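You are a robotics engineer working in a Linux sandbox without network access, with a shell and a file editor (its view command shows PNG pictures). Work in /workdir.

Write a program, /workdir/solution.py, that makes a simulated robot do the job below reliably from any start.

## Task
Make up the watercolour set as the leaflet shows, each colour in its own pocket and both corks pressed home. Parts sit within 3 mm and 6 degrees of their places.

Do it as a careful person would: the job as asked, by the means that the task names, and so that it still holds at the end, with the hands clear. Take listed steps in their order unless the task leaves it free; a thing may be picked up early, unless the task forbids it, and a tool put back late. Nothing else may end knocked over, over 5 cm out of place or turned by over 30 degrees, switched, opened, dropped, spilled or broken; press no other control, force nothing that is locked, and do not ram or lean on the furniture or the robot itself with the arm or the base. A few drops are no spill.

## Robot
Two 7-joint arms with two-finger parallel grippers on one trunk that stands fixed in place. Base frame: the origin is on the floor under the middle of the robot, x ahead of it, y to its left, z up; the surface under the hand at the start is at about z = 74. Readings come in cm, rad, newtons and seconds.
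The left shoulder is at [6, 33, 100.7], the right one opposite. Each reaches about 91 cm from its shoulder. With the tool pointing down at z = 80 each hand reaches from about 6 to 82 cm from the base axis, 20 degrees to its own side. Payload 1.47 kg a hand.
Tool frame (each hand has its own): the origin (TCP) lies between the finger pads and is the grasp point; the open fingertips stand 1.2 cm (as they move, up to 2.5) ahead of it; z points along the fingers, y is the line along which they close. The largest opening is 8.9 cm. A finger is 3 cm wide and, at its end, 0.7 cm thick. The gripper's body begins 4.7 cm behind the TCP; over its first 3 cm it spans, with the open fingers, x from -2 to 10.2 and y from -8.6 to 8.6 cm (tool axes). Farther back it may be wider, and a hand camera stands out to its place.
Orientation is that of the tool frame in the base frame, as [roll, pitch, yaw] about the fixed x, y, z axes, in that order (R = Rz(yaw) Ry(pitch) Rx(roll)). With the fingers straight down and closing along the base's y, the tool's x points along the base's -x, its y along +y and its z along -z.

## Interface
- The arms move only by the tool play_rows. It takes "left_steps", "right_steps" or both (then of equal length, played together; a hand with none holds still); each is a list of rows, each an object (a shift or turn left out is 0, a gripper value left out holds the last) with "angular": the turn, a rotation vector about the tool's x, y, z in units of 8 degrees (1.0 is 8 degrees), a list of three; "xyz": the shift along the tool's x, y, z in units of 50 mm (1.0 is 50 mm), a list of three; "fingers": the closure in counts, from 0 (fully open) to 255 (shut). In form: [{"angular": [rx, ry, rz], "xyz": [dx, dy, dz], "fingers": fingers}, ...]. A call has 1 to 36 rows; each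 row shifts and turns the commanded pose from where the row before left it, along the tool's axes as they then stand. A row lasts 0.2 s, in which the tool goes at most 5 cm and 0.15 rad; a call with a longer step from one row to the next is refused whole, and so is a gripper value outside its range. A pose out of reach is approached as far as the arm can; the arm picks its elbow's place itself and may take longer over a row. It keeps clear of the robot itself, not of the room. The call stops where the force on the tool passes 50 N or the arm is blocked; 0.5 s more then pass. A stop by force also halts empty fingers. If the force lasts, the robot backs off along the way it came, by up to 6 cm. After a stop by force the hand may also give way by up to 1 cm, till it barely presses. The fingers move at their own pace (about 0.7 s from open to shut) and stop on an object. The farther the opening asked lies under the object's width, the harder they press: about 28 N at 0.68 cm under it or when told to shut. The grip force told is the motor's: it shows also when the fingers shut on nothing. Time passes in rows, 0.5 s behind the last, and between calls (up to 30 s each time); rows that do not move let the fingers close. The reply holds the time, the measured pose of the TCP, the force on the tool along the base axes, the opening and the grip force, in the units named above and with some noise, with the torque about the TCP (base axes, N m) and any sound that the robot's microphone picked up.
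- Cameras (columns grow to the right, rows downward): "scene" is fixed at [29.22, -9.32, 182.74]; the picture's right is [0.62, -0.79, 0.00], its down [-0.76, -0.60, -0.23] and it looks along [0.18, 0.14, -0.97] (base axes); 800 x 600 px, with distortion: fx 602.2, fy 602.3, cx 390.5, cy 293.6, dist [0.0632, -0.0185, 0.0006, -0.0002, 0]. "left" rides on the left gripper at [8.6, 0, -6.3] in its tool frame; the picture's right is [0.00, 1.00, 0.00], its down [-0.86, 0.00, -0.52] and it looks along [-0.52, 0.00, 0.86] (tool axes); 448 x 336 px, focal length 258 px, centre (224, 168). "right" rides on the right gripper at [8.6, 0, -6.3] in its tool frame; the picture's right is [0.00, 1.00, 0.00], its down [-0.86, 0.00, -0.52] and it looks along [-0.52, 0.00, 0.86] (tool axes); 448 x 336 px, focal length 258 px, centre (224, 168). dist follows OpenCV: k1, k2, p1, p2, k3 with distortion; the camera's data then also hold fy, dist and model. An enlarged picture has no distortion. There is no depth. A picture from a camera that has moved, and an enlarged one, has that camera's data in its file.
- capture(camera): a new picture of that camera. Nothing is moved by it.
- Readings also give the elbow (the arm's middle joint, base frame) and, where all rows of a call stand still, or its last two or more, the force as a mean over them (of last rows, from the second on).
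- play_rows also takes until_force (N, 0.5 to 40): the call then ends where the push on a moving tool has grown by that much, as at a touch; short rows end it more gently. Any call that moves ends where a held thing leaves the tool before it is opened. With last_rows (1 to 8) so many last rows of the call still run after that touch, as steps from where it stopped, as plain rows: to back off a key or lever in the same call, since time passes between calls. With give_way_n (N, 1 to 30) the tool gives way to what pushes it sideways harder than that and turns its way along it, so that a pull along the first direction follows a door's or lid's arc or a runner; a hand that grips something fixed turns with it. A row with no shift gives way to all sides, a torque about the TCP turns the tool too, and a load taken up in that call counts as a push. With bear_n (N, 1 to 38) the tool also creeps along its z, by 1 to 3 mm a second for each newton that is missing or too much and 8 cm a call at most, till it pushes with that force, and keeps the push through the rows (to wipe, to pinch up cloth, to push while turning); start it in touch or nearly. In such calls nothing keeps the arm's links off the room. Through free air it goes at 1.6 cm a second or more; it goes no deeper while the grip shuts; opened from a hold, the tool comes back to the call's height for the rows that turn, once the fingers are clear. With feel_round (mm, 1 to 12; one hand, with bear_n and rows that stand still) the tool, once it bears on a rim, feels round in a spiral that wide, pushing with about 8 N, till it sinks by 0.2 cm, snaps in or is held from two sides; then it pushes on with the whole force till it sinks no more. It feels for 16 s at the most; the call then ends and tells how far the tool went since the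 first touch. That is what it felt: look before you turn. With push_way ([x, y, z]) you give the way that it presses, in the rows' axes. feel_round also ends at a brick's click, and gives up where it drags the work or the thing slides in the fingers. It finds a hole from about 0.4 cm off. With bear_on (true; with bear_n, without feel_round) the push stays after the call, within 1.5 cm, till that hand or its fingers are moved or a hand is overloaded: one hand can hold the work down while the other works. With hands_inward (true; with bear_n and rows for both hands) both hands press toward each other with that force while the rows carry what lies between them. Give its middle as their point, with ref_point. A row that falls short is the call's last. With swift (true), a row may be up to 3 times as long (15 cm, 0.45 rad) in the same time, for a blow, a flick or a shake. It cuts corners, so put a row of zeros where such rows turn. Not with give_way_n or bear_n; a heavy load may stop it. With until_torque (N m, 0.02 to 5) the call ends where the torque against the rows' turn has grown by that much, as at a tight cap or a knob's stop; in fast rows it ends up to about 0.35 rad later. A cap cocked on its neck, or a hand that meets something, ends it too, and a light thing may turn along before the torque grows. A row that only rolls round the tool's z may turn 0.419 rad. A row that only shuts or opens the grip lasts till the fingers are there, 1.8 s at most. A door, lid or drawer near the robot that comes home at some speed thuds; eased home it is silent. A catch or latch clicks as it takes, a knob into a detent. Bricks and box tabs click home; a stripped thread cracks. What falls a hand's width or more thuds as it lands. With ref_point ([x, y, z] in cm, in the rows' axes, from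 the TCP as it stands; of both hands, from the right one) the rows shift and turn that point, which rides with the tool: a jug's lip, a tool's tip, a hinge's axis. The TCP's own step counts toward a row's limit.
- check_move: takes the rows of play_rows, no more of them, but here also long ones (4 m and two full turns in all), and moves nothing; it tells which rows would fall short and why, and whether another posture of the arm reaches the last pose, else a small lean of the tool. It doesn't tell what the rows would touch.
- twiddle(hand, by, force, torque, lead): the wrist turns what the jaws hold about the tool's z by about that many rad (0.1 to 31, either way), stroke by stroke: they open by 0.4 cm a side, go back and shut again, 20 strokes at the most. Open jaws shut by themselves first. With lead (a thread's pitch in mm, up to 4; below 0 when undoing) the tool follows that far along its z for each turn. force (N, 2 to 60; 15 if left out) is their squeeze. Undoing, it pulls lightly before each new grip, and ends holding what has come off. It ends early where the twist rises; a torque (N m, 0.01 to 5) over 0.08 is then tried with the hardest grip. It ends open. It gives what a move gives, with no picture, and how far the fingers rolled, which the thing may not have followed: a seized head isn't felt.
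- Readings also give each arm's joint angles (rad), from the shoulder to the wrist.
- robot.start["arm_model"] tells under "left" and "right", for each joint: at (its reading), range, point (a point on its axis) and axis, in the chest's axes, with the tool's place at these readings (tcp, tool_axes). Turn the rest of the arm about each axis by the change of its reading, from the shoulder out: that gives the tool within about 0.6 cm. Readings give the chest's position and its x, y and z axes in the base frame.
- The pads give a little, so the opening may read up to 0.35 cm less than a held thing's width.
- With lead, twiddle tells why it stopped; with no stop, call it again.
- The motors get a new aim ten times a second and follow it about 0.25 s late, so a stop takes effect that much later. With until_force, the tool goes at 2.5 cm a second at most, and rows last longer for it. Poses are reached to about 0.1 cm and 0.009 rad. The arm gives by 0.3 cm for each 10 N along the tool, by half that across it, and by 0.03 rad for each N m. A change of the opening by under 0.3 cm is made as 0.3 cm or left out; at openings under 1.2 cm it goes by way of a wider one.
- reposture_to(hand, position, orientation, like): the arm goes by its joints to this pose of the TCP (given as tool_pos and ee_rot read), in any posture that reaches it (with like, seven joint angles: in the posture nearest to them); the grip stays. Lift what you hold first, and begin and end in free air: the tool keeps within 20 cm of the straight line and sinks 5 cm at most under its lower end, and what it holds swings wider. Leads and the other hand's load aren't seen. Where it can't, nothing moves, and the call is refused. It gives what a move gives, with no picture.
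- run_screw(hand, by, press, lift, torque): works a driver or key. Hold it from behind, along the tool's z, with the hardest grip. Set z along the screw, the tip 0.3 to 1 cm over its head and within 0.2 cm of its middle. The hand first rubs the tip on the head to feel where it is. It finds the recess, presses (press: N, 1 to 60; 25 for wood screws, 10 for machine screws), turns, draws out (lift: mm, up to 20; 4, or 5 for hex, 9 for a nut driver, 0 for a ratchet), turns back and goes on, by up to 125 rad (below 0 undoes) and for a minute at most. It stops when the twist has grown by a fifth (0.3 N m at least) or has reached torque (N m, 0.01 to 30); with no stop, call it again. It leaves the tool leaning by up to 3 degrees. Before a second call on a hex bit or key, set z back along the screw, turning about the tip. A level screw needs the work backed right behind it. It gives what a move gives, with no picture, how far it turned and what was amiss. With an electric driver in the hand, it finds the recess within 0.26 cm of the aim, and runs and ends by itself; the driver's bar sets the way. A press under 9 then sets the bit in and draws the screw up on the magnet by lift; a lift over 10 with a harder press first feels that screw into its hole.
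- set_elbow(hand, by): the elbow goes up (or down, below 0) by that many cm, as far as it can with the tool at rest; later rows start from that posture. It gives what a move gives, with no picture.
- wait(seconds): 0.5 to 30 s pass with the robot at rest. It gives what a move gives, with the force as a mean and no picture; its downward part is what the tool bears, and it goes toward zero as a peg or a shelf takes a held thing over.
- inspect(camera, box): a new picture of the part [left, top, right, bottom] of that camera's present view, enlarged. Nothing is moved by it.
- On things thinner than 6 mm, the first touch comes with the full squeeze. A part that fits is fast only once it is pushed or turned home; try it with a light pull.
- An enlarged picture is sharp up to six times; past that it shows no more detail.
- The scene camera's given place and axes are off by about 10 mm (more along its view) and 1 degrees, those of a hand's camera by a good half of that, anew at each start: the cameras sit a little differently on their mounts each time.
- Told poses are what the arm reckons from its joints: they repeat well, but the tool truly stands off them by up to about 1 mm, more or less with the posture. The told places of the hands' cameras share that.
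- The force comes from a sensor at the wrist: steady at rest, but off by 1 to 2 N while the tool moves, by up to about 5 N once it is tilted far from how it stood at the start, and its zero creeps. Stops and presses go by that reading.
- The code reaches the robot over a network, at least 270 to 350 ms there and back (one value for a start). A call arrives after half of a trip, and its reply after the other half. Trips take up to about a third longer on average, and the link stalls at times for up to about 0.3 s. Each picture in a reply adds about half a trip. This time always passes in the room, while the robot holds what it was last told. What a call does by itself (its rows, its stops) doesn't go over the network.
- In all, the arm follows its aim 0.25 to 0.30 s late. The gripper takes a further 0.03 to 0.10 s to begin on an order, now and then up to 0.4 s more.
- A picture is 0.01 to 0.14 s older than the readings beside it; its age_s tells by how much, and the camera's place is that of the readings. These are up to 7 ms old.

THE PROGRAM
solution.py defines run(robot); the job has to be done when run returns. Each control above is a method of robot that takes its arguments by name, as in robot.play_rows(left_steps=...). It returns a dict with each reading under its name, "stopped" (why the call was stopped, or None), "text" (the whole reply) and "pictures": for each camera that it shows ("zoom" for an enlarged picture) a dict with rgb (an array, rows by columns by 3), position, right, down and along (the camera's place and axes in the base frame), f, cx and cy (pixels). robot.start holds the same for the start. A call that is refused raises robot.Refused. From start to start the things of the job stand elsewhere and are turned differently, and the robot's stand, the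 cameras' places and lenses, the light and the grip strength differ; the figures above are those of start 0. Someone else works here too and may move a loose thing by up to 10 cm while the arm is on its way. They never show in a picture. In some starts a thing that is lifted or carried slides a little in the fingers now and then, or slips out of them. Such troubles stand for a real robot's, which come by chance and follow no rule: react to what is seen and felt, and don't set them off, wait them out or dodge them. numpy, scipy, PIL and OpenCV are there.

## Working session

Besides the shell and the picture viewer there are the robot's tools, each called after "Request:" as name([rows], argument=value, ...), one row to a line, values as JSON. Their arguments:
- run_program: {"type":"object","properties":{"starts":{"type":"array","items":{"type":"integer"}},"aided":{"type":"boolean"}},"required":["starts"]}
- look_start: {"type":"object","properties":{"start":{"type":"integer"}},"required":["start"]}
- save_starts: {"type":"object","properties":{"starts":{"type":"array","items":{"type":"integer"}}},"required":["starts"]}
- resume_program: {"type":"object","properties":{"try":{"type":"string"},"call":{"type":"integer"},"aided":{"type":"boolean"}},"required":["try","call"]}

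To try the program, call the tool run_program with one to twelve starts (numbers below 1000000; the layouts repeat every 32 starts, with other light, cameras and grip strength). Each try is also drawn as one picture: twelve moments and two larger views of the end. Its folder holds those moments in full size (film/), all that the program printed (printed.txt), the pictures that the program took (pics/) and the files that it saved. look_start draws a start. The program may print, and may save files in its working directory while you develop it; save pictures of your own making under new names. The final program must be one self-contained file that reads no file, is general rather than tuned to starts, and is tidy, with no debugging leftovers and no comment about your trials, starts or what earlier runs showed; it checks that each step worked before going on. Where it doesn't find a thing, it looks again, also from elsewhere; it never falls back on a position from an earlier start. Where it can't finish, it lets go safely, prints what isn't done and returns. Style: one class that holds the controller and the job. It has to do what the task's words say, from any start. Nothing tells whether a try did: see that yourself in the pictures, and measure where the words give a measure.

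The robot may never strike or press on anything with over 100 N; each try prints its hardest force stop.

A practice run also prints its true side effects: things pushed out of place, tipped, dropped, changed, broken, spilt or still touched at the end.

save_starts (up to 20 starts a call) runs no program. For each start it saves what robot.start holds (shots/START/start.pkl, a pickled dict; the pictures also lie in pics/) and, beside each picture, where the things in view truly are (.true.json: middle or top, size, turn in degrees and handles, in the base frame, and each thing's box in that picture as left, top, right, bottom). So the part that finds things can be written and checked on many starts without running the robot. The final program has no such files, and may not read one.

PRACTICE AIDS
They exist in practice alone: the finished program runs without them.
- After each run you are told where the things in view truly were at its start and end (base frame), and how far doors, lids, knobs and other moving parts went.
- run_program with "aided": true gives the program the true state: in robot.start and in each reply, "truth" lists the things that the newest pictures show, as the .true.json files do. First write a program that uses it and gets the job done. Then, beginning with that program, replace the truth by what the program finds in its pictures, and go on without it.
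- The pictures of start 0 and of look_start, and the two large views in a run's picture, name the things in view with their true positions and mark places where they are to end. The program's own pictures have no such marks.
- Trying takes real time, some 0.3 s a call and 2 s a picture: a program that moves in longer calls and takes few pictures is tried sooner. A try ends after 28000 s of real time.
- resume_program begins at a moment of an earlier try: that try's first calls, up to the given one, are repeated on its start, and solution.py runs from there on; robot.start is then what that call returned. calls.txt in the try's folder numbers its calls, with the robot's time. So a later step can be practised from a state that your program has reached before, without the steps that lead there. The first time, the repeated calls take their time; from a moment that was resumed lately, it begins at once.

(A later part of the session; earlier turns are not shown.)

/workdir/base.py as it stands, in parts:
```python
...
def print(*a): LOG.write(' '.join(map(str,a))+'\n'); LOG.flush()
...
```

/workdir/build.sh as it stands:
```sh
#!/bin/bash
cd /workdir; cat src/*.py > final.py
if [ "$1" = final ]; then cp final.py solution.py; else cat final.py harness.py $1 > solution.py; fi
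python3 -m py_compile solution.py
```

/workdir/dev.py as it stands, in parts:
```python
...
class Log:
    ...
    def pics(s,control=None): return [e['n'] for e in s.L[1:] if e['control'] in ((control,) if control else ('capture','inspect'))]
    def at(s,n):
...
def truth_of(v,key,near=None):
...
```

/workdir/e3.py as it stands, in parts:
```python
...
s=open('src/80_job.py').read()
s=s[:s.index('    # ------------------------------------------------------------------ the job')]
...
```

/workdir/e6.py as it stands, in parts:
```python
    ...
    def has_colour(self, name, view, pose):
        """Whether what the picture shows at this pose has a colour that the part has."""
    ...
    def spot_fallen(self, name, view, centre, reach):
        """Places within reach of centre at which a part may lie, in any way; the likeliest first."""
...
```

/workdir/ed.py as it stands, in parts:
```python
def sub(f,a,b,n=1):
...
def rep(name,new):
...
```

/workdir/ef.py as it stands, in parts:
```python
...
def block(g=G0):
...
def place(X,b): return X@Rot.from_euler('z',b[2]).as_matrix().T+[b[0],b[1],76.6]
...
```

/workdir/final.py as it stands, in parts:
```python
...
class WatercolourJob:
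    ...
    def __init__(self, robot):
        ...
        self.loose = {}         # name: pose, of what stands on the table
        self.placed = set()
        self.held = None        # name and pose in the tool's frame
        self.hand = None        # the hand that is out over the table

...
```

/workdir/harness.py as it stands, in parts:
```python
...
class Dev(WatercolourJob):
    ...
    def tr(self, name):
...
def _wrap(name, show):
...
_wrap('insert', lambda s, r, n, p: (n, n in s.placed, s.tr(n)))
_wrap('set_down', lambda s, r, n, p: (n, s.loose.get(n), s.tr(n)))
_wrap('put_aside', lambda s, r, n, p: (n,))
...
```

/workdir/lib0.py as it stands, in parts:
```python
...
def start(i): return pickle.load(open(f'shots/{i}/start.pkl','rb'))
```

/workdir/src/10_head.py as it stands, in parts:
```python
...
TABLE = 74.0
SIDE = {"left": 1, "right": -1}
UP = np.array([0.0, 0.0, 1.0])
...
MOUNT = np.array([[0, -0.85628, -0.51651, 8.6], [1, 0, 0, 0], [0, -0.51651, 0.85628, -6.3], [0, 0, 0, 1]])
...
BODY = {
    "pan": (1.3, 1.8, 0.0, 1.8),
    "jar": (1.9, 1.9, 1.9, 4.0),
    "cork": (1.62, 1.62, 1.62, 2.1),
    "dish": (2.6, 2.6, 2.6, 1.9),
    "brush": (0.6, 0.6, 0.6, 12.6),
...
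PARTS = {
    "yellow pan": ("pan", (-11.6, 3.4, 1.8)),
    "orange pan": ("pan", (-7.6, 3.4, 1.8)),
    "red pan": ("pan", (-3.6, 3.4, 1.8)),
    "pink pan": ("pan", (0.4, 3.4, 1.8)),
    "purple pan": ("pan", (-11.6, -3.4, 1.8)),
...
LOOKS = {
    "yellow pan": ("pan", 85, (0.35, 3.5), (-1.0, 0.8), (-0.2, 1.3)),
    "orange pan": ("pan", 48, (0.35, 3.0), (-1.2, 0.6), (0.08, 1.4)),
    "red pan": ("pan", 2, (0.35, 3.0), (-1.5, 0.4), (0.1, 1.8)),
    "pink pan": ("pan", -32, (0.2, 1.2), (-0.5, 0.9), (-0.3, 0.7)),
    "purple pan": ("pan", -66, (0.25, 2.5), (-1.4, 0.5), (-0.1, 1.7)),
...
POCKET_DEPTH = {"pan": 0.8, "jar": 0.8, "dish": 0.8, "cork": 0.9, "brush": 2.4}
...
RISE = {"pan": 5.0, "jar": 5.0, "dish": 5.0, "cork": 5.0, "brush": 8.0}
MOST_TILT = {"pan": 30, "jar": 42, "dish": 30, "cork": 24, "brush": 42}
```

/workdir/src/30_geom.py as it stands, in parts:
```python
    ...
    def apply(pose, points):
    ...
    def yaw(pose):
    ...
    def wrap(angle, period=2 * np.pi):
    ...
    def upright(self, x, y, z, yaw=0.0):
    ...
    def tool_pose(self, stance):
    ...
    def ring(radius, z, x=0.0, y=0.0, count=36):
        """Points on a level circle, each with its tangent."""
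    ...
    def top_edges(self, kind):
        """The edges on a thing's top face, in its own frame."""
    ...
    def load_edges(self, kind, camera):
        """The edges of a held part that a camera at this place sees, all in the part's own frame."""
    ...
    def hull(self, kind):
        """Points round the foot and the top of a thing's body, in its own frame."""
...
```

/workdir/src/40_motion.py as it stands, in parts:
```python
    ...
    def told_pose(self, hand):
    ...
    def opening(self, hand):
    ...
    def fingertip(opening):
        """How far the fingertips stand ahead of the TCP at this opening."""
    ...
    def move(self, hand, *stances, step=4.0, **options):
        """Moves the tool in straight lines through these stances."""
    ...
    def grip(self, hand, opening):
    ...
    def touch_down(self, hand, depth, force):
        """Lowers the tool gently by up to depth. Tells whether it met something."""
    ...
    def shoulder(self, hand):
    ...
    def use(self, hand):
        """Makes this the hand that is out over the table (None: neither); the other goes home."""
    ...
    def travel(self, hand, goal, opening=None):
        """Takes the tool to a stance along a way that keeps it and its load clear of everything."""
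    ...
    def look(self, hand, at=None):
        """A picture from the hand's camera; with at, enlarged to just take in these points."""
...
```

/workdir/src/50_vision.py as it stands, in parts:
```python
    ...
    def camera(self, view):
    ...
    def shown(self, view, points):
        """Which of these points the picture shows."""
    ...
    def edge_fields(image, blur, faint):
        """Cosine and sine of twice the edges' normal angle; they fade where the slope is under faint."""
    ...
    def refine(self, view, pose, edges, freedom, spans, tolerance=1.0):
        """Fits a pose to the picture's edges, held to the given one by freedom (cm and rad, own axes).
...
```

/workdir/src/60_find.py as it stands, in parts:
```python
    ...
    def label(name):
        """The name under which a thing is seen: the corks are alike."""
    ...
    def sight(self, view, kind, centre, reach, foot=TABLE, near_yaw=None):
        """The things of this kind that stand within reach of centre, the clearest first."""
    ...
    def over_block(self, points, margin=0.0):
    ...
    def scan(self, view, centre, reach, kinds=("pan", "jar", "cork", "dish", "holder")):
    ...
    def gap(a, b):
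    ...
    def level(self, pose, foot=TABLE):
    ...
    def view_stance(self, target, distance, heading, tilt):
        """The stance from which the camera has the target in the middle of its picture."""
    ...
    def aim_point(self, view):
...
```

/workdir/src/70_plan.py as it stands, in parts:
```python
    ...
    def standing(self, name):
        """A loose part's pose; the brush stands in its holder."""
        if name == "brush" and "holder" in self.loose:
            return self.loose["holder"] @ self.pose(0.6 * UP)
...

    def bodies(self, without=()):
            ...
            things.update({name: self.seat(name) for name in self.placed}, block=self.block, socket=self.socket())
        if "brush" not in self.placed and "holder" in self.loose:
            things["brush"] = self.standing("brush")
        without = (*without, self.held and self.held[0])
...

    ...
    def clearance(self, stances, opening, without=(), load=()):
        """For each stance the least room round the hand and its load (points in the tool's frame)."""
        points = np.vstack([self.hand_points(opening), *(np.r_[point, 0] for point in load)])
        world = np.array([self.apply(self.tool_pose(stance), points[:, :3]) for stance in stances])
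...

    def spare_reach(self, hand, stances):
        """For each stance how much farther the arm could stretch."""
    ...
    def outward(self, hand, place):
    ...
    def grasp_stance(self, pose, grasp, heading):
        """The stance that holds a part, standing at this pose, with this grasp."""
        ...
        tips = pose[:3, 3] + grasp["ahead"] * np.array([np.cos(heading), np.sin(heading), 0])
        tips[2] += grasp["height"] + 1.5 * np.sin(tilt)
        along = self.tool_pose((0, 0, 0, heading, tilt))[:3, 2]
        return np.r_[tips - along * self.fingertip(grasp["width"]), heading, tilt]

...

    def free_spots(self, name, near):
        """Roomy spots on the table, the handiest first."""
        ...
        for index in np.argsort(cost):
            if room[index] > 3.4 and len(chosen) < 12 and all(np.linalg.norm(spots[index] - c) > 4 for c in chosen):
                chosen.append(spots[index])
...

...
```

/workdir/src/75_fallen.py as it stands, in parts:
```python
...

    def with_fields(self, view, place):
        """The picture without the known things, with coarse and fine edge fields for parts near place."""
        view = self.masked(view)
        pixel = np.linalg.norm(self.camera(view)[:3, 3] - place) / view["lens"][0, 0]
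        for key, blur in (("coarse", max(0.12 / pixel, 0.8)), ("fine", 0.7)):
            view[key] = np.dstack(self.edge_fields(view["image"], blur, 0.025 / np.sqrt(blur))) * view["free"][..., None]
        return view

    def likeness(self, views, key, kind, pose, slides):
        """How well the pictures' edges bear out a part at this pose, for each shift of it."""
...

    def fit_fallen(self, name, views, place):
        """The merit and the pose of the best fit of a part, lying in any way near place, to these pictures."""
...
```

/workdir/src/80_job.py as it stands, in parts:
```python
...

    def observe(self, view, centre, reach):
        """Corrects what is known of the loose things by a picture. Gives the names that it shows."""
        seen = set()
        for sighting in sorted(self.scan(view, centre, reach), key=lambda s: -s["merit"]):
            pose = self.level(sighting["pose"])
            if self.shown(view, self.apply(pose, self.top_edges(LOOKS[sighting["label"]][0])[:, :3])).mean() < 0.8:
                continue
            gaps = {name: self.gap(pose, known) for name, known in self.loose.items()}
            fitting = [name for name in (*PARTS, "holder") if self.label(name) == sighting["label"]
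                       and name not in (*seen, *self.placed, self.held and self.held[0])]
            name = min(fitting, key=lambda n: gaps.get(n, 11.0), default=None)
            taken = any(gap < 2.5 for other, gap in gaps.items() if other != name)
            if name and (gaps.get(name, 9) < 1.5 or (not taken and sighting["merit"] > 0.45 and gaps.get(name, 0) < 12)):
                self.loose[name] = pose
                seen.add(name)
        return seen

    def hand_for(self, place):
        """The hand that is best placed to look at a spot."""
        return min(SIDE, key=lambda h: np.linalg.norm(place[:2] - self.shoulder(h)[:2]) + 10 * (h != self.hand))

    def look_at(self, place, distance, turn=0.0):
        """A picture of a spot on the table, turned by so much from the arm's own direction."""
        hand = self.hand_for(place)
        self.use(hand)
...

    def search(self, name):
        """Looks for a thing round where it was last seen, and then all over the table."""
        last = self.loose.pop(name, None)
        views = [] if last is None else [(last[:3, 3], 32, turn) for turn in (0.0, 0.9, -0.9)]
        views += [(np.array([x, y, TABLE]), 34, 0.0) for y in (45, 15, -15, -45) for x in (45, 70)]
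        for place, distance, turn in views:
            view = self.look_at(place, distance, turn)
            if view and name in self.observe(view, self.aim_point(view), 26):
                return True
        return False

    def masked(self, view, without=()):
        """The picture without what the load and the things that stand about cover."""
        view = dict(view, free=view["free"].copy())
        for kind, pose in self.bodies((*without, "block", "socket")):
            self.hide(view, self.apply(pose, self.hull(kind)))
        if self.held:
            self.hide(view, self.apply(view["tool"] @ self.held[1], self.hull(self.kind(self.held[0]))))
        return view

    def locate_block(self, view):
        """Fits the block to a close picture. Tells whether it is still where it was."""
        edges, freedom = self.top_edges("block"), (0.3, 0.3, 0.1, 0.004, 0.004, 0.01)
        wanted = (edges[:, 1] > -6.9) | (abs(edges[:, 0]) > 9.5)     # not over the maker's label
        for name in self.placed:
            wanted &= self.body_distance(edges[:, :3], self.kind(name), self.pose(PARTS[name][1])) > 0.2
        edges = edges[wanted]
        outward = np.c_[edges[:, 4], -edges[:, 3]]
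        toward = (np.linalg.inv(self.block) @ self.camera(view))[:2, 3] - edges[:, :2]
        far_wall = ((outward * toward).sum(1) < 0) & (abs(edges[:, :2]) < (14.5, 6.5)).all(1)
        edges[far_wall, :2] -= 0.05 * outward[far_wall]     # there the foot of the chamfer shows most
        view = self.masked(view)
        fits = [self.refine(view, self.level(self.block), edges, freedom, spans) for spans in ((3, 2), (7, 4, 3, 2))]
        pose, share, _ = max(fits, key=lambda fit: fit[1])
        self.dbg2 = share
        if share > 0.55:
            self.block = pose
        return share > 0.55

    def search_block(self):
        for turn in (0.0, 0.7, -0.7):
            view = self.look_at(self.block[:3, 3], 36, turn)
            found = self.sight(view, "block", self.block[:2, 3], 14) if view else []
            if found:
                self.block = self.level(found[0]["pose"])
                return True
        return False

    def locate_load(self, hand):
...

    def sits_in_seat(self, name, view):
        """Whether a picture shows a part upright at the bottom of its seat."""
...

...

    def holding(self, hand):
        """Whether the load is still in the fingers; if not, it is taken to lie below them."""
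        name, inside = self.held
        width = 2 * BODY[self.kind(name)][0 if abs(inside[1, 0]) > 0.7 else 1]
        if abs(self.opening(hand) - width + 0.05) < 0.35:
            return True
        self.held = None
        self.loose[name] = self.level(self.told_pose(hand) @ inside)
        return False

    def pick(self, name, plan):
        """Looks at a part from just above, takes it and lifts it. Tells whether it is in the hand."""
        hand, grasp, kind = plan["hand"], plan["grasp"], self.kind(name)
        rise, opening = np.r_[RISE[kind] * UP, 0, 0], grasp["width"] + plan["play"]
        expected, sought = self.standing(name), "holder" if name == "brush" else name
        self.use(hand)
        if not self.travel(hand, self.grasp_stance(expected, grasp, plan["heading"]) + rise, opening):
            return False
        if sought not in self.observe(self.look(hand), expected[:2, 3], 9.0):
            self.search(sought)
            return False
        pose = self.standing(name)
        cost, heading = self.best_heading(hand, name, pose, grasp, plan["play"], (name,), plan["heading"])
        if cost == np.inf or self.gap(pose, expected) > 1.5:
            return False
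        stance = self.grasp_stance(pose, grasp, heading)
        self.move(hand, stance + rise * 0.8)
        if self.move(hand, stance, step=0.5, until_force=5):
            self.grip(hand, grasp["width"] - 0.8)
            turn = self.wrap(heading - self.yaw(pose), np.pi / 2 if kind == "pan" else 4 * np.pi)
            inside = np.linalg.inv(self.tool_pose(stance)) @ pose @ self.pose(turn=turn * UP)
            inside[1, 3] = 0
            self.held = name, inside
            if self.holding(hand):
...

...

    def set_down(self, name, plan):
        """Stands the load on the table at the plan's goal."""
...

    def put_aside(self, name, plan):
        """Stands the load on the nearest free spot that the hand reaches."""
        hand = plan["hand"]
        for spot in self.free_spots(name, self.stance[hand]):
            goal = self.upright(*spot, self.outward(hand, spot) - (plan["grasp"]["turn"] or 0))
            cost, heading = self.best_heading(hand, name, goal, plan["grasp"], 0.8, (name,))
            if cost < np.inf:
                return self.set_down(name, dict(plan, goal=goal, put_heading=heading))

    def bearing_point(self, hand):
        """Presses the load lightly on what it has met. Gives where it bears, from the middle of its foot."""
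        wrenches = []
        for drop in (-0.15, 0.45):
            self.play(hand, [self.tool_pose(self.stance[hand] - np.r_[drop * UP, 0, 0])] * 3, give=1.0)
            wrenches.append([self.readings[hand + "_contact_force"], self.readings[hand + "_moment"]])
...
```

View /tmp/s.png

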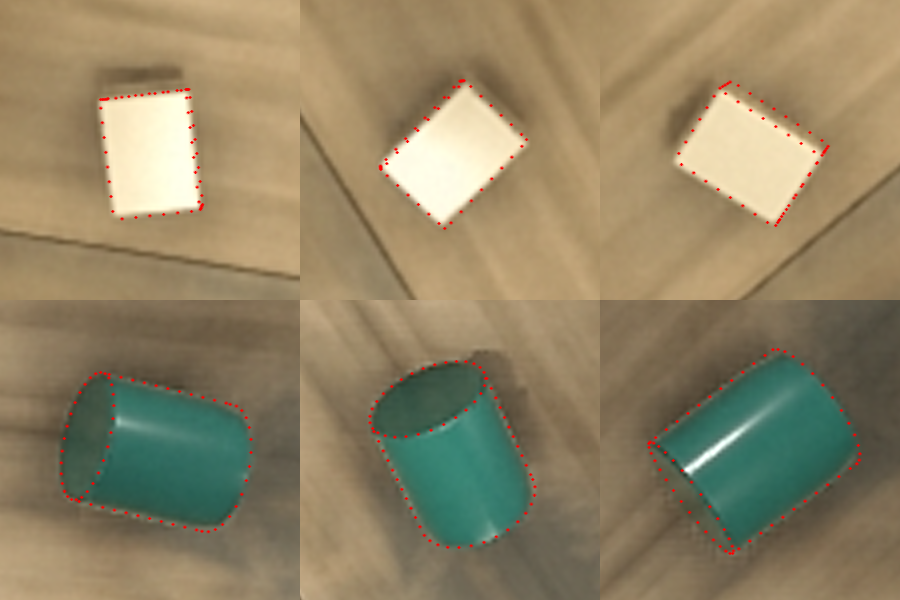

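View /workdir/start0/pics/000_scene.png

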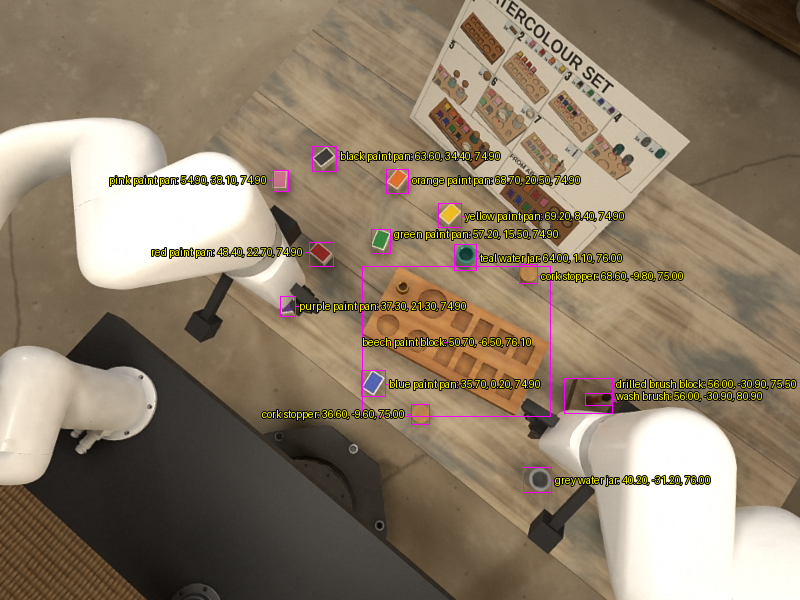

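```bash
cd /workdir && cp -r src src_v012 && cat > /tmp/e.py <<'EOF'
from ed import *
sub('10','''MOST_TILT = {"pan": 30, "jar": 42, "dish": 30, "cork": 24, "brush": 42}
''','''MOST_TILT = {"pan": 30, "jar": 42, "dish": 30, "cork": 24, "brush": 42}
LOW_TILTS = np.radians(np.arange(-33, 58, 6))       # with the fingertips at the table, the hand clears it at these
''')
sub('20','''        self.placed = set()
''','''        self.astray = {}        # name: where it was last, of the parts that may lie anyhow
        self.placed = set()
''')
sub('70','''        if name == "brush" and "holder" in self.loose:''','''        if name == "brush" and "holder" in self.loose and name not in self.astray:''')
sub('70','''        if "brush" not in self.placed and "holder" in self.loose:
            things["brush"] = self.standing("brush")''','''        if "brush" not in self.placed and self.standing("brush") is not None:
            things["brush"] = self.standing("brush")''')
sub('70','''*(np.r_[point, 0] for point in load)''','''*(np.r_[point, 0.01] for point in load)''')
sub('70','''1.5 * np.sin(tilt)
        along''','''1.5 * abs(np.sin(tilt))
        along''')
sub('70','''    def free_spots(self, name, near):''','''    def free_spots(self, name, near, count=12):''')
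sub('70','''len(chosen) < 12 and''','''len(chosen) < count and''')

rep('with_fields','''
    def with_fields(self, view, place):
        """The picture without the known things, with coarse and fine edge fields for parts near place."""
        view = self.masked(view)
        pixel = np.linalg.norm(self.camera(view)[:3, 3] - place) / view["lens"][0, 0]
        for key, blur in (("coarse", max(0.12 / pixel, 0.8)), ("fine", 0.7)):
            view[key] = np.dstack(self.edge_fields(view["image"], blur, 0.025 / np.sqrt(blur))) * view["free"][..., None]
        return view
''')
rep('fit_fallen','''
    def climb(self, views, kind, pose, axes, slides):
        """Turns a part's pose about these axes and shifts it these ways for as long as it fits the pictures better."""
        for key, size in (("coarse", 0.16), ("coarse", 0.08), ("fine", 0.04)):
            turns = np.vstack([np.zeros(3), axes, -axes]) * size * (0.2 if kind == "brush" else 0.8)
            for _ in range(5):
                options = [self.turned(kind, pose, turn) for turn in turns]
                scores = np.array([self.likeness(views, key, kind, option, size * slides) for option in options])
                turn, slide = np.unravel_index(scores.argmax(), scores.shape)
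                pose = self.pose(size * slides[slide]) @ options[turn]
                if turn == 0 and not slides[slide].any():
                    break
        return pose

    def fit_fallen(self, name, views, place):
        """The merit and the pose of the best fit of a part, lying in any way near place, to these pictures."""
        kind = self.kind(name)
        views = [self.with_fields(view, place) for view in views]
        levels = np.arange(1.7, 6.2 if kind == "cork" else 4.2, 0.4) if self.over_block(place, 2.0) else []
        span = np.arange(-2, 2.1, 0.25)
        grid = np.array(list(itertools.product(span, span, (0, *levels))))
        cube = np.array(list(itertools.product((-1, 0, 1), repeat=3)))
        starts, fits = [], []
        for rest in self.resting(kind):
            pose = self.pose((*place[:2], TABLE)) @ rest
            scores = self.likeness(views, "coarse", kind, pose, grid)
            starts.append((scores.max(), self.pose(grid[scores.argmax()]) @ pose))
        for _, pose in sorted(starts, key=lambda item: -item[0])[:8]:
            flat = self.climb(views, kind, pose, UP[None], cube if len(levels) else cube[cube[:, 2] == 0])
            for pose, doubt in ((flat, 0.0), (self.climb(views, kind, flat, np.eye(3), cube), 0.06)):
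                for option in (pose, self.turned(kind, pose, np.pi * pose[:3, 1])):
                    merit = self.likeness(views, "fine", kind, option, np.zeros((1, 3)))[0]
                    fits.append((merit - doubt + 0.15 * self.right_way_round(kind, views, option), merit, option))
        return max(fits, key=lambda fit: fit[0])[1:]

    def fallen_grasps(self, name, pose):
        """The ways in which a hand can take a part that lies at this pose; upright is the tilt that would stand it up."""
        kind, axis = self.kind(name), pose[:3, 2]
        half_x, half_y, radius, top = BODY[kind]
        low, high = {"cork": (0.9, top), "brush": (6.5, 8.5)}.get(kind, (0.0, top))
        hub = (low + high) / 2 * UP
        centre = self.apply(pose, hub)
        if kind == "pan":
            lines = [(pose[:3, 1], 0.0), (pose[:3, 0], np.pi / 2)]
        elif abs(axis[2]) > 0.97:
            lines = [(point[:3], 0.0) for point in self.ring(1.0, 0.0, count=12)[:6]]
        else:
            lines = [(np.cross(UP, axis), 0.0)]
        for (line, turn), side in itertools.product(lines, (-np.pi / 2, np.pi / 2)):
            heading = np.arctan2(line[1], line[0]) + side
            lean = np.arctan2(axis[:2] @ (np.cos(heading), np.sin(heading)), axis[2])
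            squared = self.upright(*centre, heading) @ self.pose(turn=(0, lean, 0)) @ self.pose(-hub)
            length, width = (half_y, 2 * half_x) if turn else (half_x - radius, 2 * half_y)
            face = self.apply(squared, list(itertools.product(np.linspace(-length, length, 7), [0], np.linspace(low, high, 7))))
            tip, options = self.fingertip(width), []
            for tilt, aside, depth in itertools.product(LOW_TILTS, (-0.6, 0, 0.6), np.arange(-0.6, 1.1, 0.2)):
                tool = self.tool_pose((*centre, heading, tilt)) @ self.pose((aside, 0, depth - tip))
                x, _, z = self.apply(np.linalg.inv(tool), face).T
                hold = np.clip(2 * np.minimum(tip - z, 1.5 - abs(x)), 0, 1).mean()
                if hold > 0.18 and self.apply(tool, [(-1.5, 0, tip), (1.5, 0, tip)])[:, 2].min() > TABLE + 0.15:
                    options.append((np.r_[tool[:3, 3], heading, tilt], 0.6 / hold + self.tilt_cost(tilt)))
            if not options or abs(line[2]) > 0.72:
                continue
            stances, costs = map(np.array, zip(*options))
            wide, narrow = (self.clearance(stances, width + play) for play in (2.0, 0.8))
            for hand in SIDE:
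                offset = self.wrap(heading - self.outward(hand, centre))
                spare = self.spare_reach(hand, stances)
                total = (costs + 10 * line[2] ** 2 + 0.5 * offset ** 2 + 0.5 * np.maximum(3 - spare, 0) ** 2
                         + (wide < 0.3) + 6 * np.maximum(0.5 - narrow, 0))
                for index in np.flatnonzero((spare > 0.3) & (narrow > 0.1) & (abs(offset) < 2.05)):
                    stance = np.r_[stances[index, :3], self.outward(hand, centre) + offset, stances[index, 4]]
                    yield {"cost": total[index], "hand": hand, "stance": stance, "upright": stance[4] + lean,
                           "inside": np.linalg.inv(self.tool_pose(stance)) @ squared @ self.pose(turn=turn * UP),
                           "width": width, "play": 2.0 if wide[index] >= 0.3 else 0.8}

    @staticmethod
    def tilt_cost(tilt):
        return 0.5 * tilt ** 2 + 40 * (tilt - np.clip(tilt, -0.35, 0.8)) ** 2

    def turning_spot(self, hand, name, near):
        """Cost, place and heading of the handiest spot with room to turn a part over, or None."""
        options, lying_brush = [], name == "brush"
        offsets = (-1.6, 1.6) if lying_brush else (-1.2, -0.8, -0.4, 0.0, 0.4, 0.8, 1.2)
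        for spot, offset in itertools.product(self.free_spots(name, near, 40), offsets):
            heading = self.outward(hand, spot) + offset
            grasps = [{"tilt": tilt, "height": 0.2, "ahead": ahead, "width": 3.6}
                      for tilt in LOW_TILTS[[0, 5, -1]] for ahead in ((-8, -4, 0, 5) if lying_brush else (-2, 2))]
            stances = [self.grasp_stance(self.pose(spot), grasp, heading) for grasp in grasps]
            spare = self.spare_reach(hand, stances).min()
            if spare > 1 and self.clearance(stances, 7.0).min() > 0.3:
                cost = 0.05 * np.linalg.norm(spot[:2] - near[:2]) + offset ** 2 + 0.2 * max(5 - spare, 0) ** 2
                options.append((cost, tuple(spot), heading))
        return min(options, default=None)

    def plan_turn(self, name, pose):
        """How to take a fallen part and lay it down on free table, as near to upright as one move gets it."""
        kind, plans = self.kind(name), []
        spots = {hand: self.turning_spot(hand, name, self.middle(kind, pose)) for hand in SIDE}
        for plan in self.fallen_grasps(name, pose):
            if spots[plan["hand"]] is None:
                continue
            spot_cost, spot, heading = spots[plan["hand"]]
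            lean = self.wrap(plan["upright"] - LOW_TILTS)
            quarters, askew = abs(np.round(lean / (np.pi / 2))), abs(self.wrap(lean, np.pi / 2))
            x, _, z = self.apply(plan["inside"], self.hull(kind)).T[..., None]
            under = (z * np.cos(LOW_TILTS) - x * np.sin(LOW_TILTS)).max(0)
            fingers = self.fingertip(plan["width"]) * np.cos(LOW_TILTS) + 1.5 * abs(np.sin(LOW_TILTS))
            cost = 15 * quarters + (15 + 30 * quarters) * askew ** 2 + self.tilt_cost(LOW_TILTS)
            cost[(under < fingers + 0.15) | (askew > 0.45) | ((quarters == 0) & (kind == "brush"))] = np.inf
            best = cost.argmin()
            goal = np.r_[np.add(spot, under[best] * UP), heading, LOW_TILTS[best]]
            goal[:2] -= self.apply(self.tool_pose((0, 0, 0, *goal[3:])), self.fingertip(plan["width"]) * UP)[:2]
            plans.append(dict(plan, cost=plan["cost"] + spot_cost + cost[best], goal=goal))
        plan = min(plans, key=lambda p: p["cost"], default=None)
        return plan if plan and plan["cost"] < np.inf else None

    def plan_raising(self, name, pose):
        """How to take a part that lies at this pose and raise it straight into its seat."""
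        seat, plans = self.seat(name), []
        for plan in sorted(self.fallen_grasps(name, pose), key=lambda p: p["cost"]):
            tilt = self.wrap(plan["upright"])
            x, _, z = self.apply(np.linalg.inv(plan["inside"]), self.fingertip(plan["width"]) * UP)
            grasp = {"turn": None, "tilt": tilt, "height": z - 1.5 * abs(np.sin(tilt)), "ahead": x, "width": plan["width"]}
            if -0.1 < tilt < 1.5 and len(plans) < 60:
                cost, heading = self.best_heading(plan["hand"], name, seat, grasp, 2.0, ("socket",))
                plans.append(dict(plan, cost=plan["cost"] + cost + tilt ** 2, grasp=grasp, put_heading=heading, goal=None))
        plan = min(plans, key=lambda p: p["cost"], default=None)
        return plan if plan and plan["cost"] < np.inf else None
''')
EOF
python3 /tmp/e.py && grep -n "def " src/75_fallen.py
```

```text
4:    def middle(self, kind, pose):
7:    def turned(self, kind, pose, turn):
12:    def resting(self, kind):
29:    def with_fields(self, view, place):
37:    def likeness(self, views, key, kind, pose, slides):
43:    def has_colour(self, name, view, pose):
53:    def spot_fallen(self, name, view, centre, reach):
76:    def right_way_round(self, kind, views, pose):
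92:    def climb(self, views, kind, pose, axes, slides):
105:    def fit_fallen(self, name, views, place):
126:    def fallen_grasps(self, name, pose):
168:    def tilt_cost(tilt):
171:    def turning_spot(self, hand, name, near):
186:    def plan_turn(self, name, pose):
208:    def plan_raising(self, name, pose):
```

```bash
cd /workdir && cat > /tmp/e.py <<'EOF'
from ed import *
rep('observe','''
    def observe(self, view, centre, reach):
        """Corrects what is known of the loose things by a picture. Gives the names that it shows."""
        seen, unmoved = set(), [pose for pose in self.loose.values()]
        sightings = sorted(self.scan(view, centre, reach), key=lambda s: -s["merit"])
        for sighting in sorted(sightings, key=lambda s: all(self.gap(s["pose"], pose) > 1.5 for pose in unmoved)):
            pose = self.level(sighting["pose"])
            if self.shown(view, self.apply(pose, self.top_edges(LOOKS[sighting["label"]][0])[:, :3])).mean() < 0.8:
                continue
            gaps = {name: self.gap(pose, known) for name, known in self.loose.items()}
            fitting = [name for name in (*PARTS, "holder") if self.label(name) == sighting["label"]
                       and name not in (*seen, *self.placed, *self.astray, self.held and self.held[0])]
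            name = min(fitting, key=lambda n: gaps.get(n, 11.0), default=None)
            taken = any(gap < 2.5 for other, gap in gaps.items() if other != name)
            if name and (gaps.get(name, 9) < 1.5 or (not taken and sighting["merit"] > 0.45 and gaps.get(name, 0) < 12)):
                self.loose[name] = pose
                seen.add(name)
        return seen
''')
rep('hand_for','''
    def hand_for(self, place):
        """The hand that is best placed to look at a spot; while one has a load, that one."""
        if self.held:
            return self.hand
        return min(SIDE, key=lambda h: np.linalg.norm(place[:2] - self.shoulder(h)[:2]) + 10 * (h != self.hand))
''')
rep('look_at','''
    def view_stances(self, hand, place, distance, turns, tilts):
        """The safe stances for a picture of a spot, turned by so much from the arm's own direction."""
        stances = np.array([self.view_stance(place, distance, self.outward(hand, place) + turn, tilt)
                            for turn in turns for tilt in np.radians(tilts)])
        return stances[(self.spare_reach(hand, stances) > 1) & (self.clearance(stances, 8.9) > 2.5)]

    def pictures_from(self, hand, stances):
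        for stance in stances:
            self.use(hand)
            if self.travel(hand, stance, opening=None if self.held else 8.9):
                yield self.look(hand)

    def sweep(self, near):
        """Pictures round a place (if there is one), and then of all the table."""
        spots = [] if near is None else [(*near[:2], turn) for turn in (0.0, 0.9, -0.9)]
        grid = [(x, y, 0.0) for y in (45, 15, -15, -45) for x in (45, 70)]
        for x, y, turn in spots + (grid[::-1] if self.hand == "right" else grid):
            place = np.array([x, y, TABLE])
            hand = self.hand_for(place)
            yield from self.pictures_from(hand, self.view_stances(hand, place, 34, [turn], (18, 30, 42, 54, 66))[:1])

    def look_round(self, place):
        """Close pictures of a spot from four sides, as far apart as the arm's reach allows."""
        hand = self.hand_for(place)
        for distance in (21, 26, 32):
            stances = self.view_stances(hand, place, distance, (-1.6, -0.8, 0, 0.8, 1.6), (0, 12, 24, 42, 54, 66))
            if len(stances) >= 8:
                break
        rays, chosen = np.array([(self.tool_pose(stance) @ MOUNT)[:3, 2] for stance in stances]), []
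        for _ in range(min(4, len(stances))):
            chosen.append((rays @ np.vstack([-0.9 * UP, rays[chosen]]).T).max(1).argmin())
        return list(self.pictures_from(hand, stances[sorted(chosen)]))
''')
rep('search','''
    def search(self, name):
        """Looks for a thing that stands on the table, but not where it did. Tells whether it is found."""
        last = self.loose.pop(name, None)
        if any(name in self.observe(view, self.aim_point(view), 26) for view in self.sweep(None if last is None else last[:3, 3])):
            return True
        if name in PARTS:
            self.astray[name] = (self.block if last is None else last)[:3, 3]
        return False

    def examine(self, name, place):
        """The pose of a part that lies near this place in any way, or None if it isn't there."""
        kind, views = self.kind(name), self.look_round(place)
        if not views:
            return None
        homes = [(self.seat(name), POCKET_DEPTH[kind])]
        if kind == "brush" and "holder" in self.loose:
            homes.append((self.loose["holder"] @ self.pose(0.6 * UP), POCKET_DEPTH[kind]))
        for home, sunk in homes:
            if np.linalg.norm(home[:2, 3] - place[:2]) < 3 and self.right_way_round(kind, views, home) > -0.2:
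                if np.mean([self.stands_at(view, kind, home, sunk) for view in views]) > 0.6:
                    return home
        merit, pose = self.fit_fallen(name, views, place)
        self.note("fit", name, merit, self.middle(kind, pose), pose[:3, 2])
        return pose if merit > 0.5 and np.mean([self.has_colour(name, view, pose) for view in views]) >= 0.5 else None

    def find_astray(self, name):
        """Looks for a part that may lie anyhow. Gives its pose, or None."""
        near, tried = self.astray[name], []
        homes = [self.seat(name)] + [self.loose["holder"]] * (name == "brush" and "holder" in self.loose)

        def places():
            yield from (home[:3, 3] for home in homes if np.linalg.norm(home[:2, 3] - near[:2]) < 2)
            doubtful = []
            for count, view in enumerate(self.sweep(near)):
                doubtful += self.spot_fallen(name, view, self.aim_point(view), 22)
                doubtful.sort(key=lambda item: -item[0])
                self.note("spots", [(s, p) for s, p in doubtful[:4]])
                while doubtful and doubtful[0][0] > (0.55 if count < 2 else 0.45):
                    yield doubtful.pop(0)[1]

        for place in places():
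            if len(tried) < 10 and all(np.linalg.norm(place[:2] - other[:2]) > 1.5 for other in tried):
                tried.append(place)
                pose = self.examine(name, place)
                if pose is not None:
                    return pose
        return None
''')
rep('search_block','''
    def search_block(self):
        """Looks for the block round where it was. Tells whether it is found."""
        for view in itertools.islice(self.sweep(self.block[:3, 3]), 3):
            for sighting in self.sight(view, "block", self.block[:2, 3], 14)[:1]:
                self.block = self.level(sighting["pose"])
                return True
        return False
''')
rep('sits_in_seat','''
    def stands_at(self, view, kind, pose, sunk=0.0):
        """Whether a picture shows a part of this kind upright at this pose, with its foot hidden so far."""
        if kind == "brush":
            toward = (self.camera(view) - pose)[:3, 3]
            pose = self.upright(*pose[:3, 3], np.arctan2(toward[1], toward[0]))
        edges = self.load_edges(kind, (np.linalg.inv(pose) @ self.camera(view))[:3, 3])
        freedom = (0.3, 0.3, 0.001, 0.001, 0.001, 0.05 if kind == "pan" else 0.001)
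        fit, share, _ = self.refine(view, pose, edges[edges[:, 2] >= sunk], freedom, (4, 3, 2))
        self.note("stands?", self.gap(fit, pose), share)
        return share > 0.42 and self.gap(fit, pose) < 0.25
''')
rep('holding','''
    def holding(self, hand):
        """Whether the load is still in the fingers; if not, it is astray somewhere below them."""
        name, inside = self.held
        width = 2 * BODY[self.kind(name)][0 if abs(inside[1, 0]) > 0.7 else 1]
        if abs(self.opening(hand) - width + 0.05) < 0.35:
            return True
        self.held = None
        self.astray[name] = self.middle(self.kind(name), self.told_pose(hand) @ inside)
        self.grip(hand, width + 0.8)
        return False

    def take(self, name, hand, stance, inside, width):
        """Comes down to this stance, grips the part and lifts it. Tells whether it is in the hand."""
        rise = np.r_[RISE[self.kind(name)] * UP, 0, 0]
        self.move(hand, stance + rise * 0.8)
        if self.move(hand, stance, step=0.5, until_force=5):
            self.grip(hand, width - 0.8)
            self.held = name, inside
            self.loose.pop(name, None)
            self.astray.pop(name, None)
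            if self.holding(hand):
                self.move(hand, stance + rise * 0.6, step=1.5)
                return self.holding(hand)
        self.move(hand, stance + rise)
        return False
''')
rep('pick','''
    def pick(self, name, plan):
        """Looks at a standing part from just above and takes it. Tells whether it is in the hand."""
        hand, grasp, kind = plan["hand"], plan["grasp"], self.kind(name)
        expected, sought = self.standing(name), "holder" if name == "brush" else name
        above = self.grasp_stance(expected, grasp, plan["heading"]) + np.r_[RISE[kind] * UP, 0, 0]
        self.use(hand)
        if not self.travel(hand, above, grasp["width"] + plan["play"]):
            return False
        view = self.look(hand)
        if sought not in self.observe(view, expected[:2, 3], 9.0) and not self.stands_at(view, kind, expected):
            self.search(sought)
            return False
        pose = self.standing(name)
        cost, heading = self.best_heading(hand, name, pose, grasp, plan["play"], (name,), plan["heading"])
        if cost == np.inf or self.gap(pose, expected) > 1.5:
            return False
        stance = self.grasp_stance(pose, grasp, heading)
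        turn = self.wrap(heading - self.yaw(pose), np.pi / 2 if kind == "pan" else 4 * np.pi)
        inside = np.linalg.inv(self.tool_pose(stance)) @ pose @ self.pose(turn=turn * UP)
        inside[1, 3] = 0
        return self.take(name, hand, stance, inside, grasp["width"])
''')
rep('set_down','''
    def set_down(self, name, hand, stance, play=0.8):
        """Lets the load down till it meets something near this stance, and leaves it there. Gives its pose."""
        self.travel(hand, stance + np.r_[(POCKET_DEPTH[self.kind(name)] + 2) * UP, 0, 0])
        if self.holding(hand):
            self.touch_down(hand, self.stance[hand][2] - stance[2] + 1.5, 4)
            if self.holding(hand):
                return self.let_go(hand, play)
        return None

    def park(self, name, hand, goal, heading):
        """Stands the load on the table at this pose."""
        pose = self.set_down(name, hand, self.carry_stance(goal[:3, 3], heading))
        if pose is not None and pose[2, 3] < TABLE + 0.4 and name != "brush":
            self.loose[name] = self.level(pose)
        elif pose is not None:
            self.astray[name] = pose[:3, 3]
''')
rep('put_aside','''
    def put_aside(self, name, plan):
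        """Stands the load on the nearest free spot that the hand reaches; the brush goes back into its holder."""
        hand, grasp = plan["hand"], plan["grasp"]
        goals = [self.upright(*spot, self.outward(hand, spot) - (grasp["turn"] or 0))
                 for spot in self.free_spots(name, self.stance[hand], 40)]
        if name == "brush" and "holder" in self.loose:
            goals.insert(0, self.standing(name))
        for goal in goals:
            cost, heading = self.best_heading(hand, name, goal, grasp, 0.8, (name,))
            if cost < np.inf:
                return self.park(name, hand, goal, heading)
        return self.park(name, hand, self.level(self.told_pose(hand) @ self.held[1]), self.stance[hand][3])
''')
rep('insert','''
    def line_up(self, name, plan):
        """Carries the load to just over its seat, lined up by the camera. Tells whether it is there."""
        hand, kind, heading = plan["hand"], self.kind(name), plan["put_heading"]
        depth = POCKET_DEPTH[kind]
        arrived = self.travel(hand, self.carry_stance(self.seat(name)[:3, 3] + (depth + 2.5) * UP, heading))
        if not (self.holding(hand) and arrived and self.locate_load(hand)):
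            return False
        view = self.look(hand)
        if not self.locate_block(view):
            before = self.block
            if self.search_block() and self.holding(hand):
                plan["put_heading"] += self.wrap(self.yaw(self.block) - self.yaw(before)) * (kind == "pan")
            return False
        if kind == "pan":
            heading += self.wrap(self.yaw(self.block) - self.yaw(view["tool"] @ self.held[1]), np.pi)
        place = self.apply(self.upright(*self.seat(name)[:3, 3], heading), (-0.04, 0, depth + 0.4))
        arrived = self.move(hand, self.carry_stance(place, heading), step=1.0)
        return self.holding(hand) and arrived

    def insert(self, name, plan):
        """Puts the load into its seat; if that fails, the hand is emptied onto the table."""
        hand, kind = plan["hand"], self.kind(name)
        for _ in range(3):
            if self.line_up(name, plan) and self.lower_in(name, hand):
                self.let_go(hand, 2.0 if kind == "brush" else 0.6)
                self.placed.add(name)
                pressed = kind != "cork" or self.press_home(name, hand)
                view = self.look(hand)
                self.locate_block(view)
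                if not (pressed and self.stands_at(view, kind, self.seat(name), POCKET_DEPTH[kind])):
                    self.placed.remove(name)
                    self.astray[name] = self.seat(name)[:3, 3]
            if not (self.held and self.holding(hand)):
                return
        self.put_aside(name, plan)
''')
rep('bring','''
    def retrieve(self, name):
        """Finds a part that is astray and gets it one move nearer to standing. Tells whether there is hope."""
        kind, pose = self.kind(name), self.find_astray(name)
        if pose is None:
            return False
        self.astray[name] = self.middle(kind, pose)
        upright = pose[2, 2] > 0.99
        if upright and np.linalg.norm((pose - self.seat(name))[:3, 3]) < 0.2:
            del self.astray[name]
            self.placed.add(name)
            return kind != "cork" or self.press_home(name, self.hand)
        if upright and pose[2, 3] < TABLE + (0.9 if kind == "brush" else 0.3):
            del self.astray[name]
            if kind != "brush":
                self.loose[name] = self.level(pose)
            return True
        plan = (kind == "brush" and self.plan_raising(name, pose)) or self.plan_turn(name, pose)
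        self.note("turn plan", plan)
        if plan is None:
            return False
        hand = plan["hand"]
        self.use(hand)
        if (self.travel(hand, plan["stance"] + np.r_[RISE[kind] * UP, 0, 0], plan["width"] + plan["play"])
                and self.take(name, hand, plan["stance"], plan["inside"], plan["width"])):
            if plan["goal"] is None:
                self.insert(name, plan)
            elif (pose := self.set_down(name, hand, plan["goal"], 2.0)) is not None:
                self.astray[name] = self.middle(kind, pose)
        return True

    def bring(self, name):
        """Takes one part to its seat, by as many moves and tries as that needs."""
        for _ in range(14):
            if name in self.placed:
                return
            if name in self.astray:
                if not self.retrieve(name):
                    return
            elif self.standing(name) is None:
                if not self.search("holder" if name == "brush" else name) and name == "brush":
                    return
            elif (plan := self.plan(name)) is None:
                return
            elif self.pick(name, plan):
                if plan["goal"] is None:
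                    self.insert(name, plan)
                else:
                    self.park(name, plan["hand"], plan["goal"], plan["put_heading"])
''')
EOF
python3 /tmp/e.py && sed -n '/def locate_block/,/def locate_load/p' src/80_job.py | head -5; ./build.sh; echo ok
```

```text
    def locate_block(self, view):
        """Fits the block to a close picture. Tells whether it is still where it was."""
        edges, freedom = self.top_edges("block"), (0.3, 0.3, 0.1, 0.004, 0.004, 0.01)
        wanted = (edges[:, 1] > -6.9) | (abs(edges[:, 0]) > 9.5)     # not over the maker's label
        for name in self.placed:
ok
```

```bash
cd /workdir && cat > drop.py <<'EOF'

_rng = None; _dropped = set()
DROP = set(PARTS)
_insert = Dev.insert
def _drop(self, name, plan):
    global _rng
    if _rng is None: _rng = np.random.default_rng(int(abs(self.robot.start['left_tool_pos'][0] * 1000 + self.robot.start['pictures']['scene']['position'][0] * 100)) + SEED)
    if name in _dropped or name not in DROP: return _insert(self, name, plan)
    _dropped.add(name); hand = plan['hand']
    for _ in range(60):
        on = _rng.random() < ONBLOCK
        if on: p = self.apply(self.block, (_rng.uniform(-15, 15), _rng.uniform(-7, 7), 3.6))
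        else:
            a = _rng.random(); p = self.stance[hand][:3] * a + self.seat(name)[:3, 3] * (1 - a); p[2] = TABLE
            if self.over_block(p, 2): continue
        d = np.radians(_rng.choice([0, 40, 70, 105, 105]))
        for h in np.arange(_rng.uniform(4, 7), 12, 1.0):
            st = np.r_[p + (h + 6 * (name == 'brush')) * UP, self.outward(hand, p) + _rng.uniform(-1, 1), min(self.stance[hand][4] + d, 1.85)]
            load = self.apply(self.held[1], self.hull(self.kind(name)))
            ok = self.spare_reach(hand, [st])[0] > 2 and self.clearance([st], 7, load=load)[0] > 1.2
            if ok: break
        if ok and self.travel(hand, st): break
    if self.holding(hand):
        self.grip(hand, 7.0); self.note('DROP', name, on, st); self.holding(hand)
        self.move(hand, np.r_[st[:2], st[2] + 8, st[3], min(st[4], 1.0)])
Dev.insert = _drop
SEED = 0; ONBLOCK = 0.35
EOF
python3 - <<'EOF'
import sys; sys.path.insert(0,'/workdir')
from ed import *
sub('/workdir/harness.py',"_wrap('set_down', lambda s, r, n, p: (n, s.loose.get(n), s.tr(n)))","""_wrap('set_down', lambda s, r, n, *a: (n, r, s.tr(n)))
_wrap('take', lambda s, r, n, h, *a: (n, r, s.opening(h)))
_wrap('examine', lambda s, r, n, p: (n, p, None if r is None else (s.middle(s.kind(n), r), r[:3, 2]), s.tr(n)))
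_wrap('retrieve', lambda s, r, n: (n, r, time.process_time()))""")
EOF
./build.sh drop.py && cat > t31.py <<'EOF'
from dev import *
m=load()
for run,n0,name in (('012_start8',148,'green pan'),('012_start9',184,'teal jar')):
    G=Log(run,m);ns=[n for n in G.pics() if n>n0][:4];J,_=G.at(ns[1]);V=[G.at(n)[1] for n in ns];kind=J.kind(name)
    J.astray={name:np.zeros(3)};J.loose.pop(name,None)
    p=np.array(truth_of(V[1],name.split()[0])['centre'])
    t0=time.time();mer,P=J.fit_fallen(name,V[1:],p);print('%.1fs'%(time.time()-t0),mer,J.middle(kind,P),P[:3,2])
    t0=time.time();pl=J.plan_turn(name,P);print('%.1fs'%(time.time()-t0),pl)
    J.astray={'brush':np.zeros(3)}
    for yaw in np.arange(0,6.28,0.8):
        P=J.upright(*p[:2],74.6,yaw)@J.pose(turn=(0,np.pi/2,0))@J.pose((0,0,-6.3))
        t0=time.time();pl=J.plan_raising('brush',P) or J.plan_turn('brush',P);print('%.1fs'%(time.time()-t0),pl and (pl['cost'],pl['stance'],pl['goal'],pl.get('grasp')))
EOF
python3 t31.py
```

```text
1.4s 0.7466411591899028 [58.23 41.7  74.9 ] [-0.  0. -1.]
1.3s {'cost': np.float64(20.743041892148486), 'hand': 'left', 'stance': array([59.31, 42.03, 77.11,  0.29, -0.47]), 'upright': np.float64(-3.612831551628262), 'inside': array([[-0.  ,  0.89,  0.45, -0.41],
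       [-1.  , -0.  ,  0.  , -0.  ],
       [ 0.  , -0.45,  0.89,  1.68],
       [ 0.  ,  0.  ,  0.  ,  1.  ]]), 'width': 2.6, 'play': 2.0, 'goal': array([53.43, 38.27, 77.24,  0.11,  0.99])}
0.1s (np.float64(3.5238194947480075), array([59.96, 41.7 , 76.86,  0.  , -0.16]), None, {'turn': None, 'tilt': np.float64(1.413716694115407), 'height': np.float64(5.98718059609925), 'ahead': np.float64(0.19753766811902684), 'width': 1.2})
0.1s (np.float64(3.704787861727714), array([59.49, 42.82, 76.86,  0.8 , -0.16]), None, {'turn': None, 'tilt': np.float64(1.413716694115407), 'height': np.float64(5.98718059609925), 'ahead': np.float64(0.19753766811902684), 'width': 1.2})
0.1s (np.float64(4.509959597685778), array([58.35, 43.26, 76.86,  1.6 , -0.16]), None, {'turn': None, 'tilt': np.float64(1.413716694115407), 'height': np.float64(5.987180596099243), 'ahead': np.float64(0.19753766811902596), 'width': 1.2})
0.6s (np.float64(19.176390483712098), array([57.15, 42.84, 76.72, -0.74, -0.05]), array([61.52, 44.37, 76.72, -1.4 , -0.05]), None)
0.5s (np.float64(18.75555983119244), array([57.69, 41.66, 76.72,  0.06,  0.05]), array([61.48, 44.63, 76.72, -1.4 ,  0.05]), None)
0.6s (np.float64(19.00101841209668), array([57.94, 41.16, 76.72,  0.86,  0.05]), array([61.48, 44.63, 76.72, -1.4 ,  0.05]), None)
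0.1s (np.float64(4.830889564204432), array([58.54, 40.15, 76.86, -1.48, -0.16]), None, {'turn': None, 'tilt': np.float64(1.413716694115407), 'height': np.float64(5.987180596099243), 'ahead': np.float64(0.19753766811902596), 'width': 1.2})
0.1s (np.float64(3.8559304717988865), array([59.61, 40.72, 76.86, -0.68, -0.16]), None, {'turn': None, 'tilt': np.float64(1.413716694115407), 'height': np.float64(5.98718059609924), 'ahead': np.float64(0.19753766811902507), 'width': 1.2})
1.3s 0.7260239629162294 [ 57.   -37.56  75.9 ] [-0.13 -0.99  0.  ]
1.5s {'cost': np.float64(4.477630955716862), 'hand': 'right', 'stance': array([ 56.83, -38.8 ,  76.91,   1.44,   0.89]), 'upright': np.float64(-0.6806784082777885), 'inside': array([[ 0.78,  0.  , -0.63,  1.26],
       [ 0.  , -1.  ,  0.  , -0.  ],
       [-0.63,  0.  , -0.78,  3.16],
       [ 0.  ,  0.  ,  0.  ,  1.  ]]), 'width': 3.8, 'play': 2.0, 'goal': array([ 55.09, -35.05,  77.78,  -0.04,  -0.47])}
0.1s (np.float64(3.5147917678392746), array([ 58.56, -37.6 ,  76.86,   0.  ,  -0.16]), None, {'turn': None, 'tilt': np.float64(1.413716694115407), 'height': np.float64(5.9871805960992575), 'ahead': np.float64(0.19753766811902773), 'width': 1.2})
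0.1s (np.float64(3.8911083742903436), array([ 58.09, -36.48,  76.86,   0.8 ,  -0.16]), None, {'turn': None, 'tilt': np.float64(1.413716694115407), 'height': np.float64(5.987180596099245), 'ahead': np.float64(0.19753766811902596), 'width': 1.2})
0.1s (np.float64(4.899705899053413), array([ 56.95, -36.04,  76.86,   1.6 ,  -0.16]), None, {'turn': None, 'tilt': np.float64(1.413716694115407), 'height': np.float64(5.987180596099248), 'ahead': np.float64(0.19753766811902684), 'width': 1.2})
0.7s (np.float64(19.141732036493995), array([ 56.48, -37.12,  76.72,  -0.74,   0.05]), array([ 49.51, -36.37,  76.72,  -1.68,   0.05]), None)
0.7s (np.float64(18.931385207139943), array([ 55.31, -37.7 ,  76.72,   0.06,  -0.05]), array([ 49.49, -36.63,  76.72,  -1.68,  -0.05]), None)
0.7s (np.float64(19.387995072512364), array([ 55.9 , -38.88,  76.72,   0.86,  -0.05]), array([ 49.49, -36.63,  76.72,  -1.68,  -0.05]), None)
0.1s (np.float64(4.4498062747525235), array([ 57.14, -39.15,  76.86,  -1.48,  -0.16]), None, {'turn': None, 'tilt': np.float64(1.413716694115407), 'height': np.float64(5.987180596099254), 'ahead': np.float64(0.19753766811902773), 'width': 1.2})
0.1s (np.float64(3.679376478575438), array([ 58.21, -38.58,  76.86,  -0.68,  -0.16]), None, {'turn': None, 'tilt': np.float64(1.413716694115407), 'height': np.float64(5.987180596099249), 'ahead': np.float64(0.1975376681190264), 'width': 1.2})
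```

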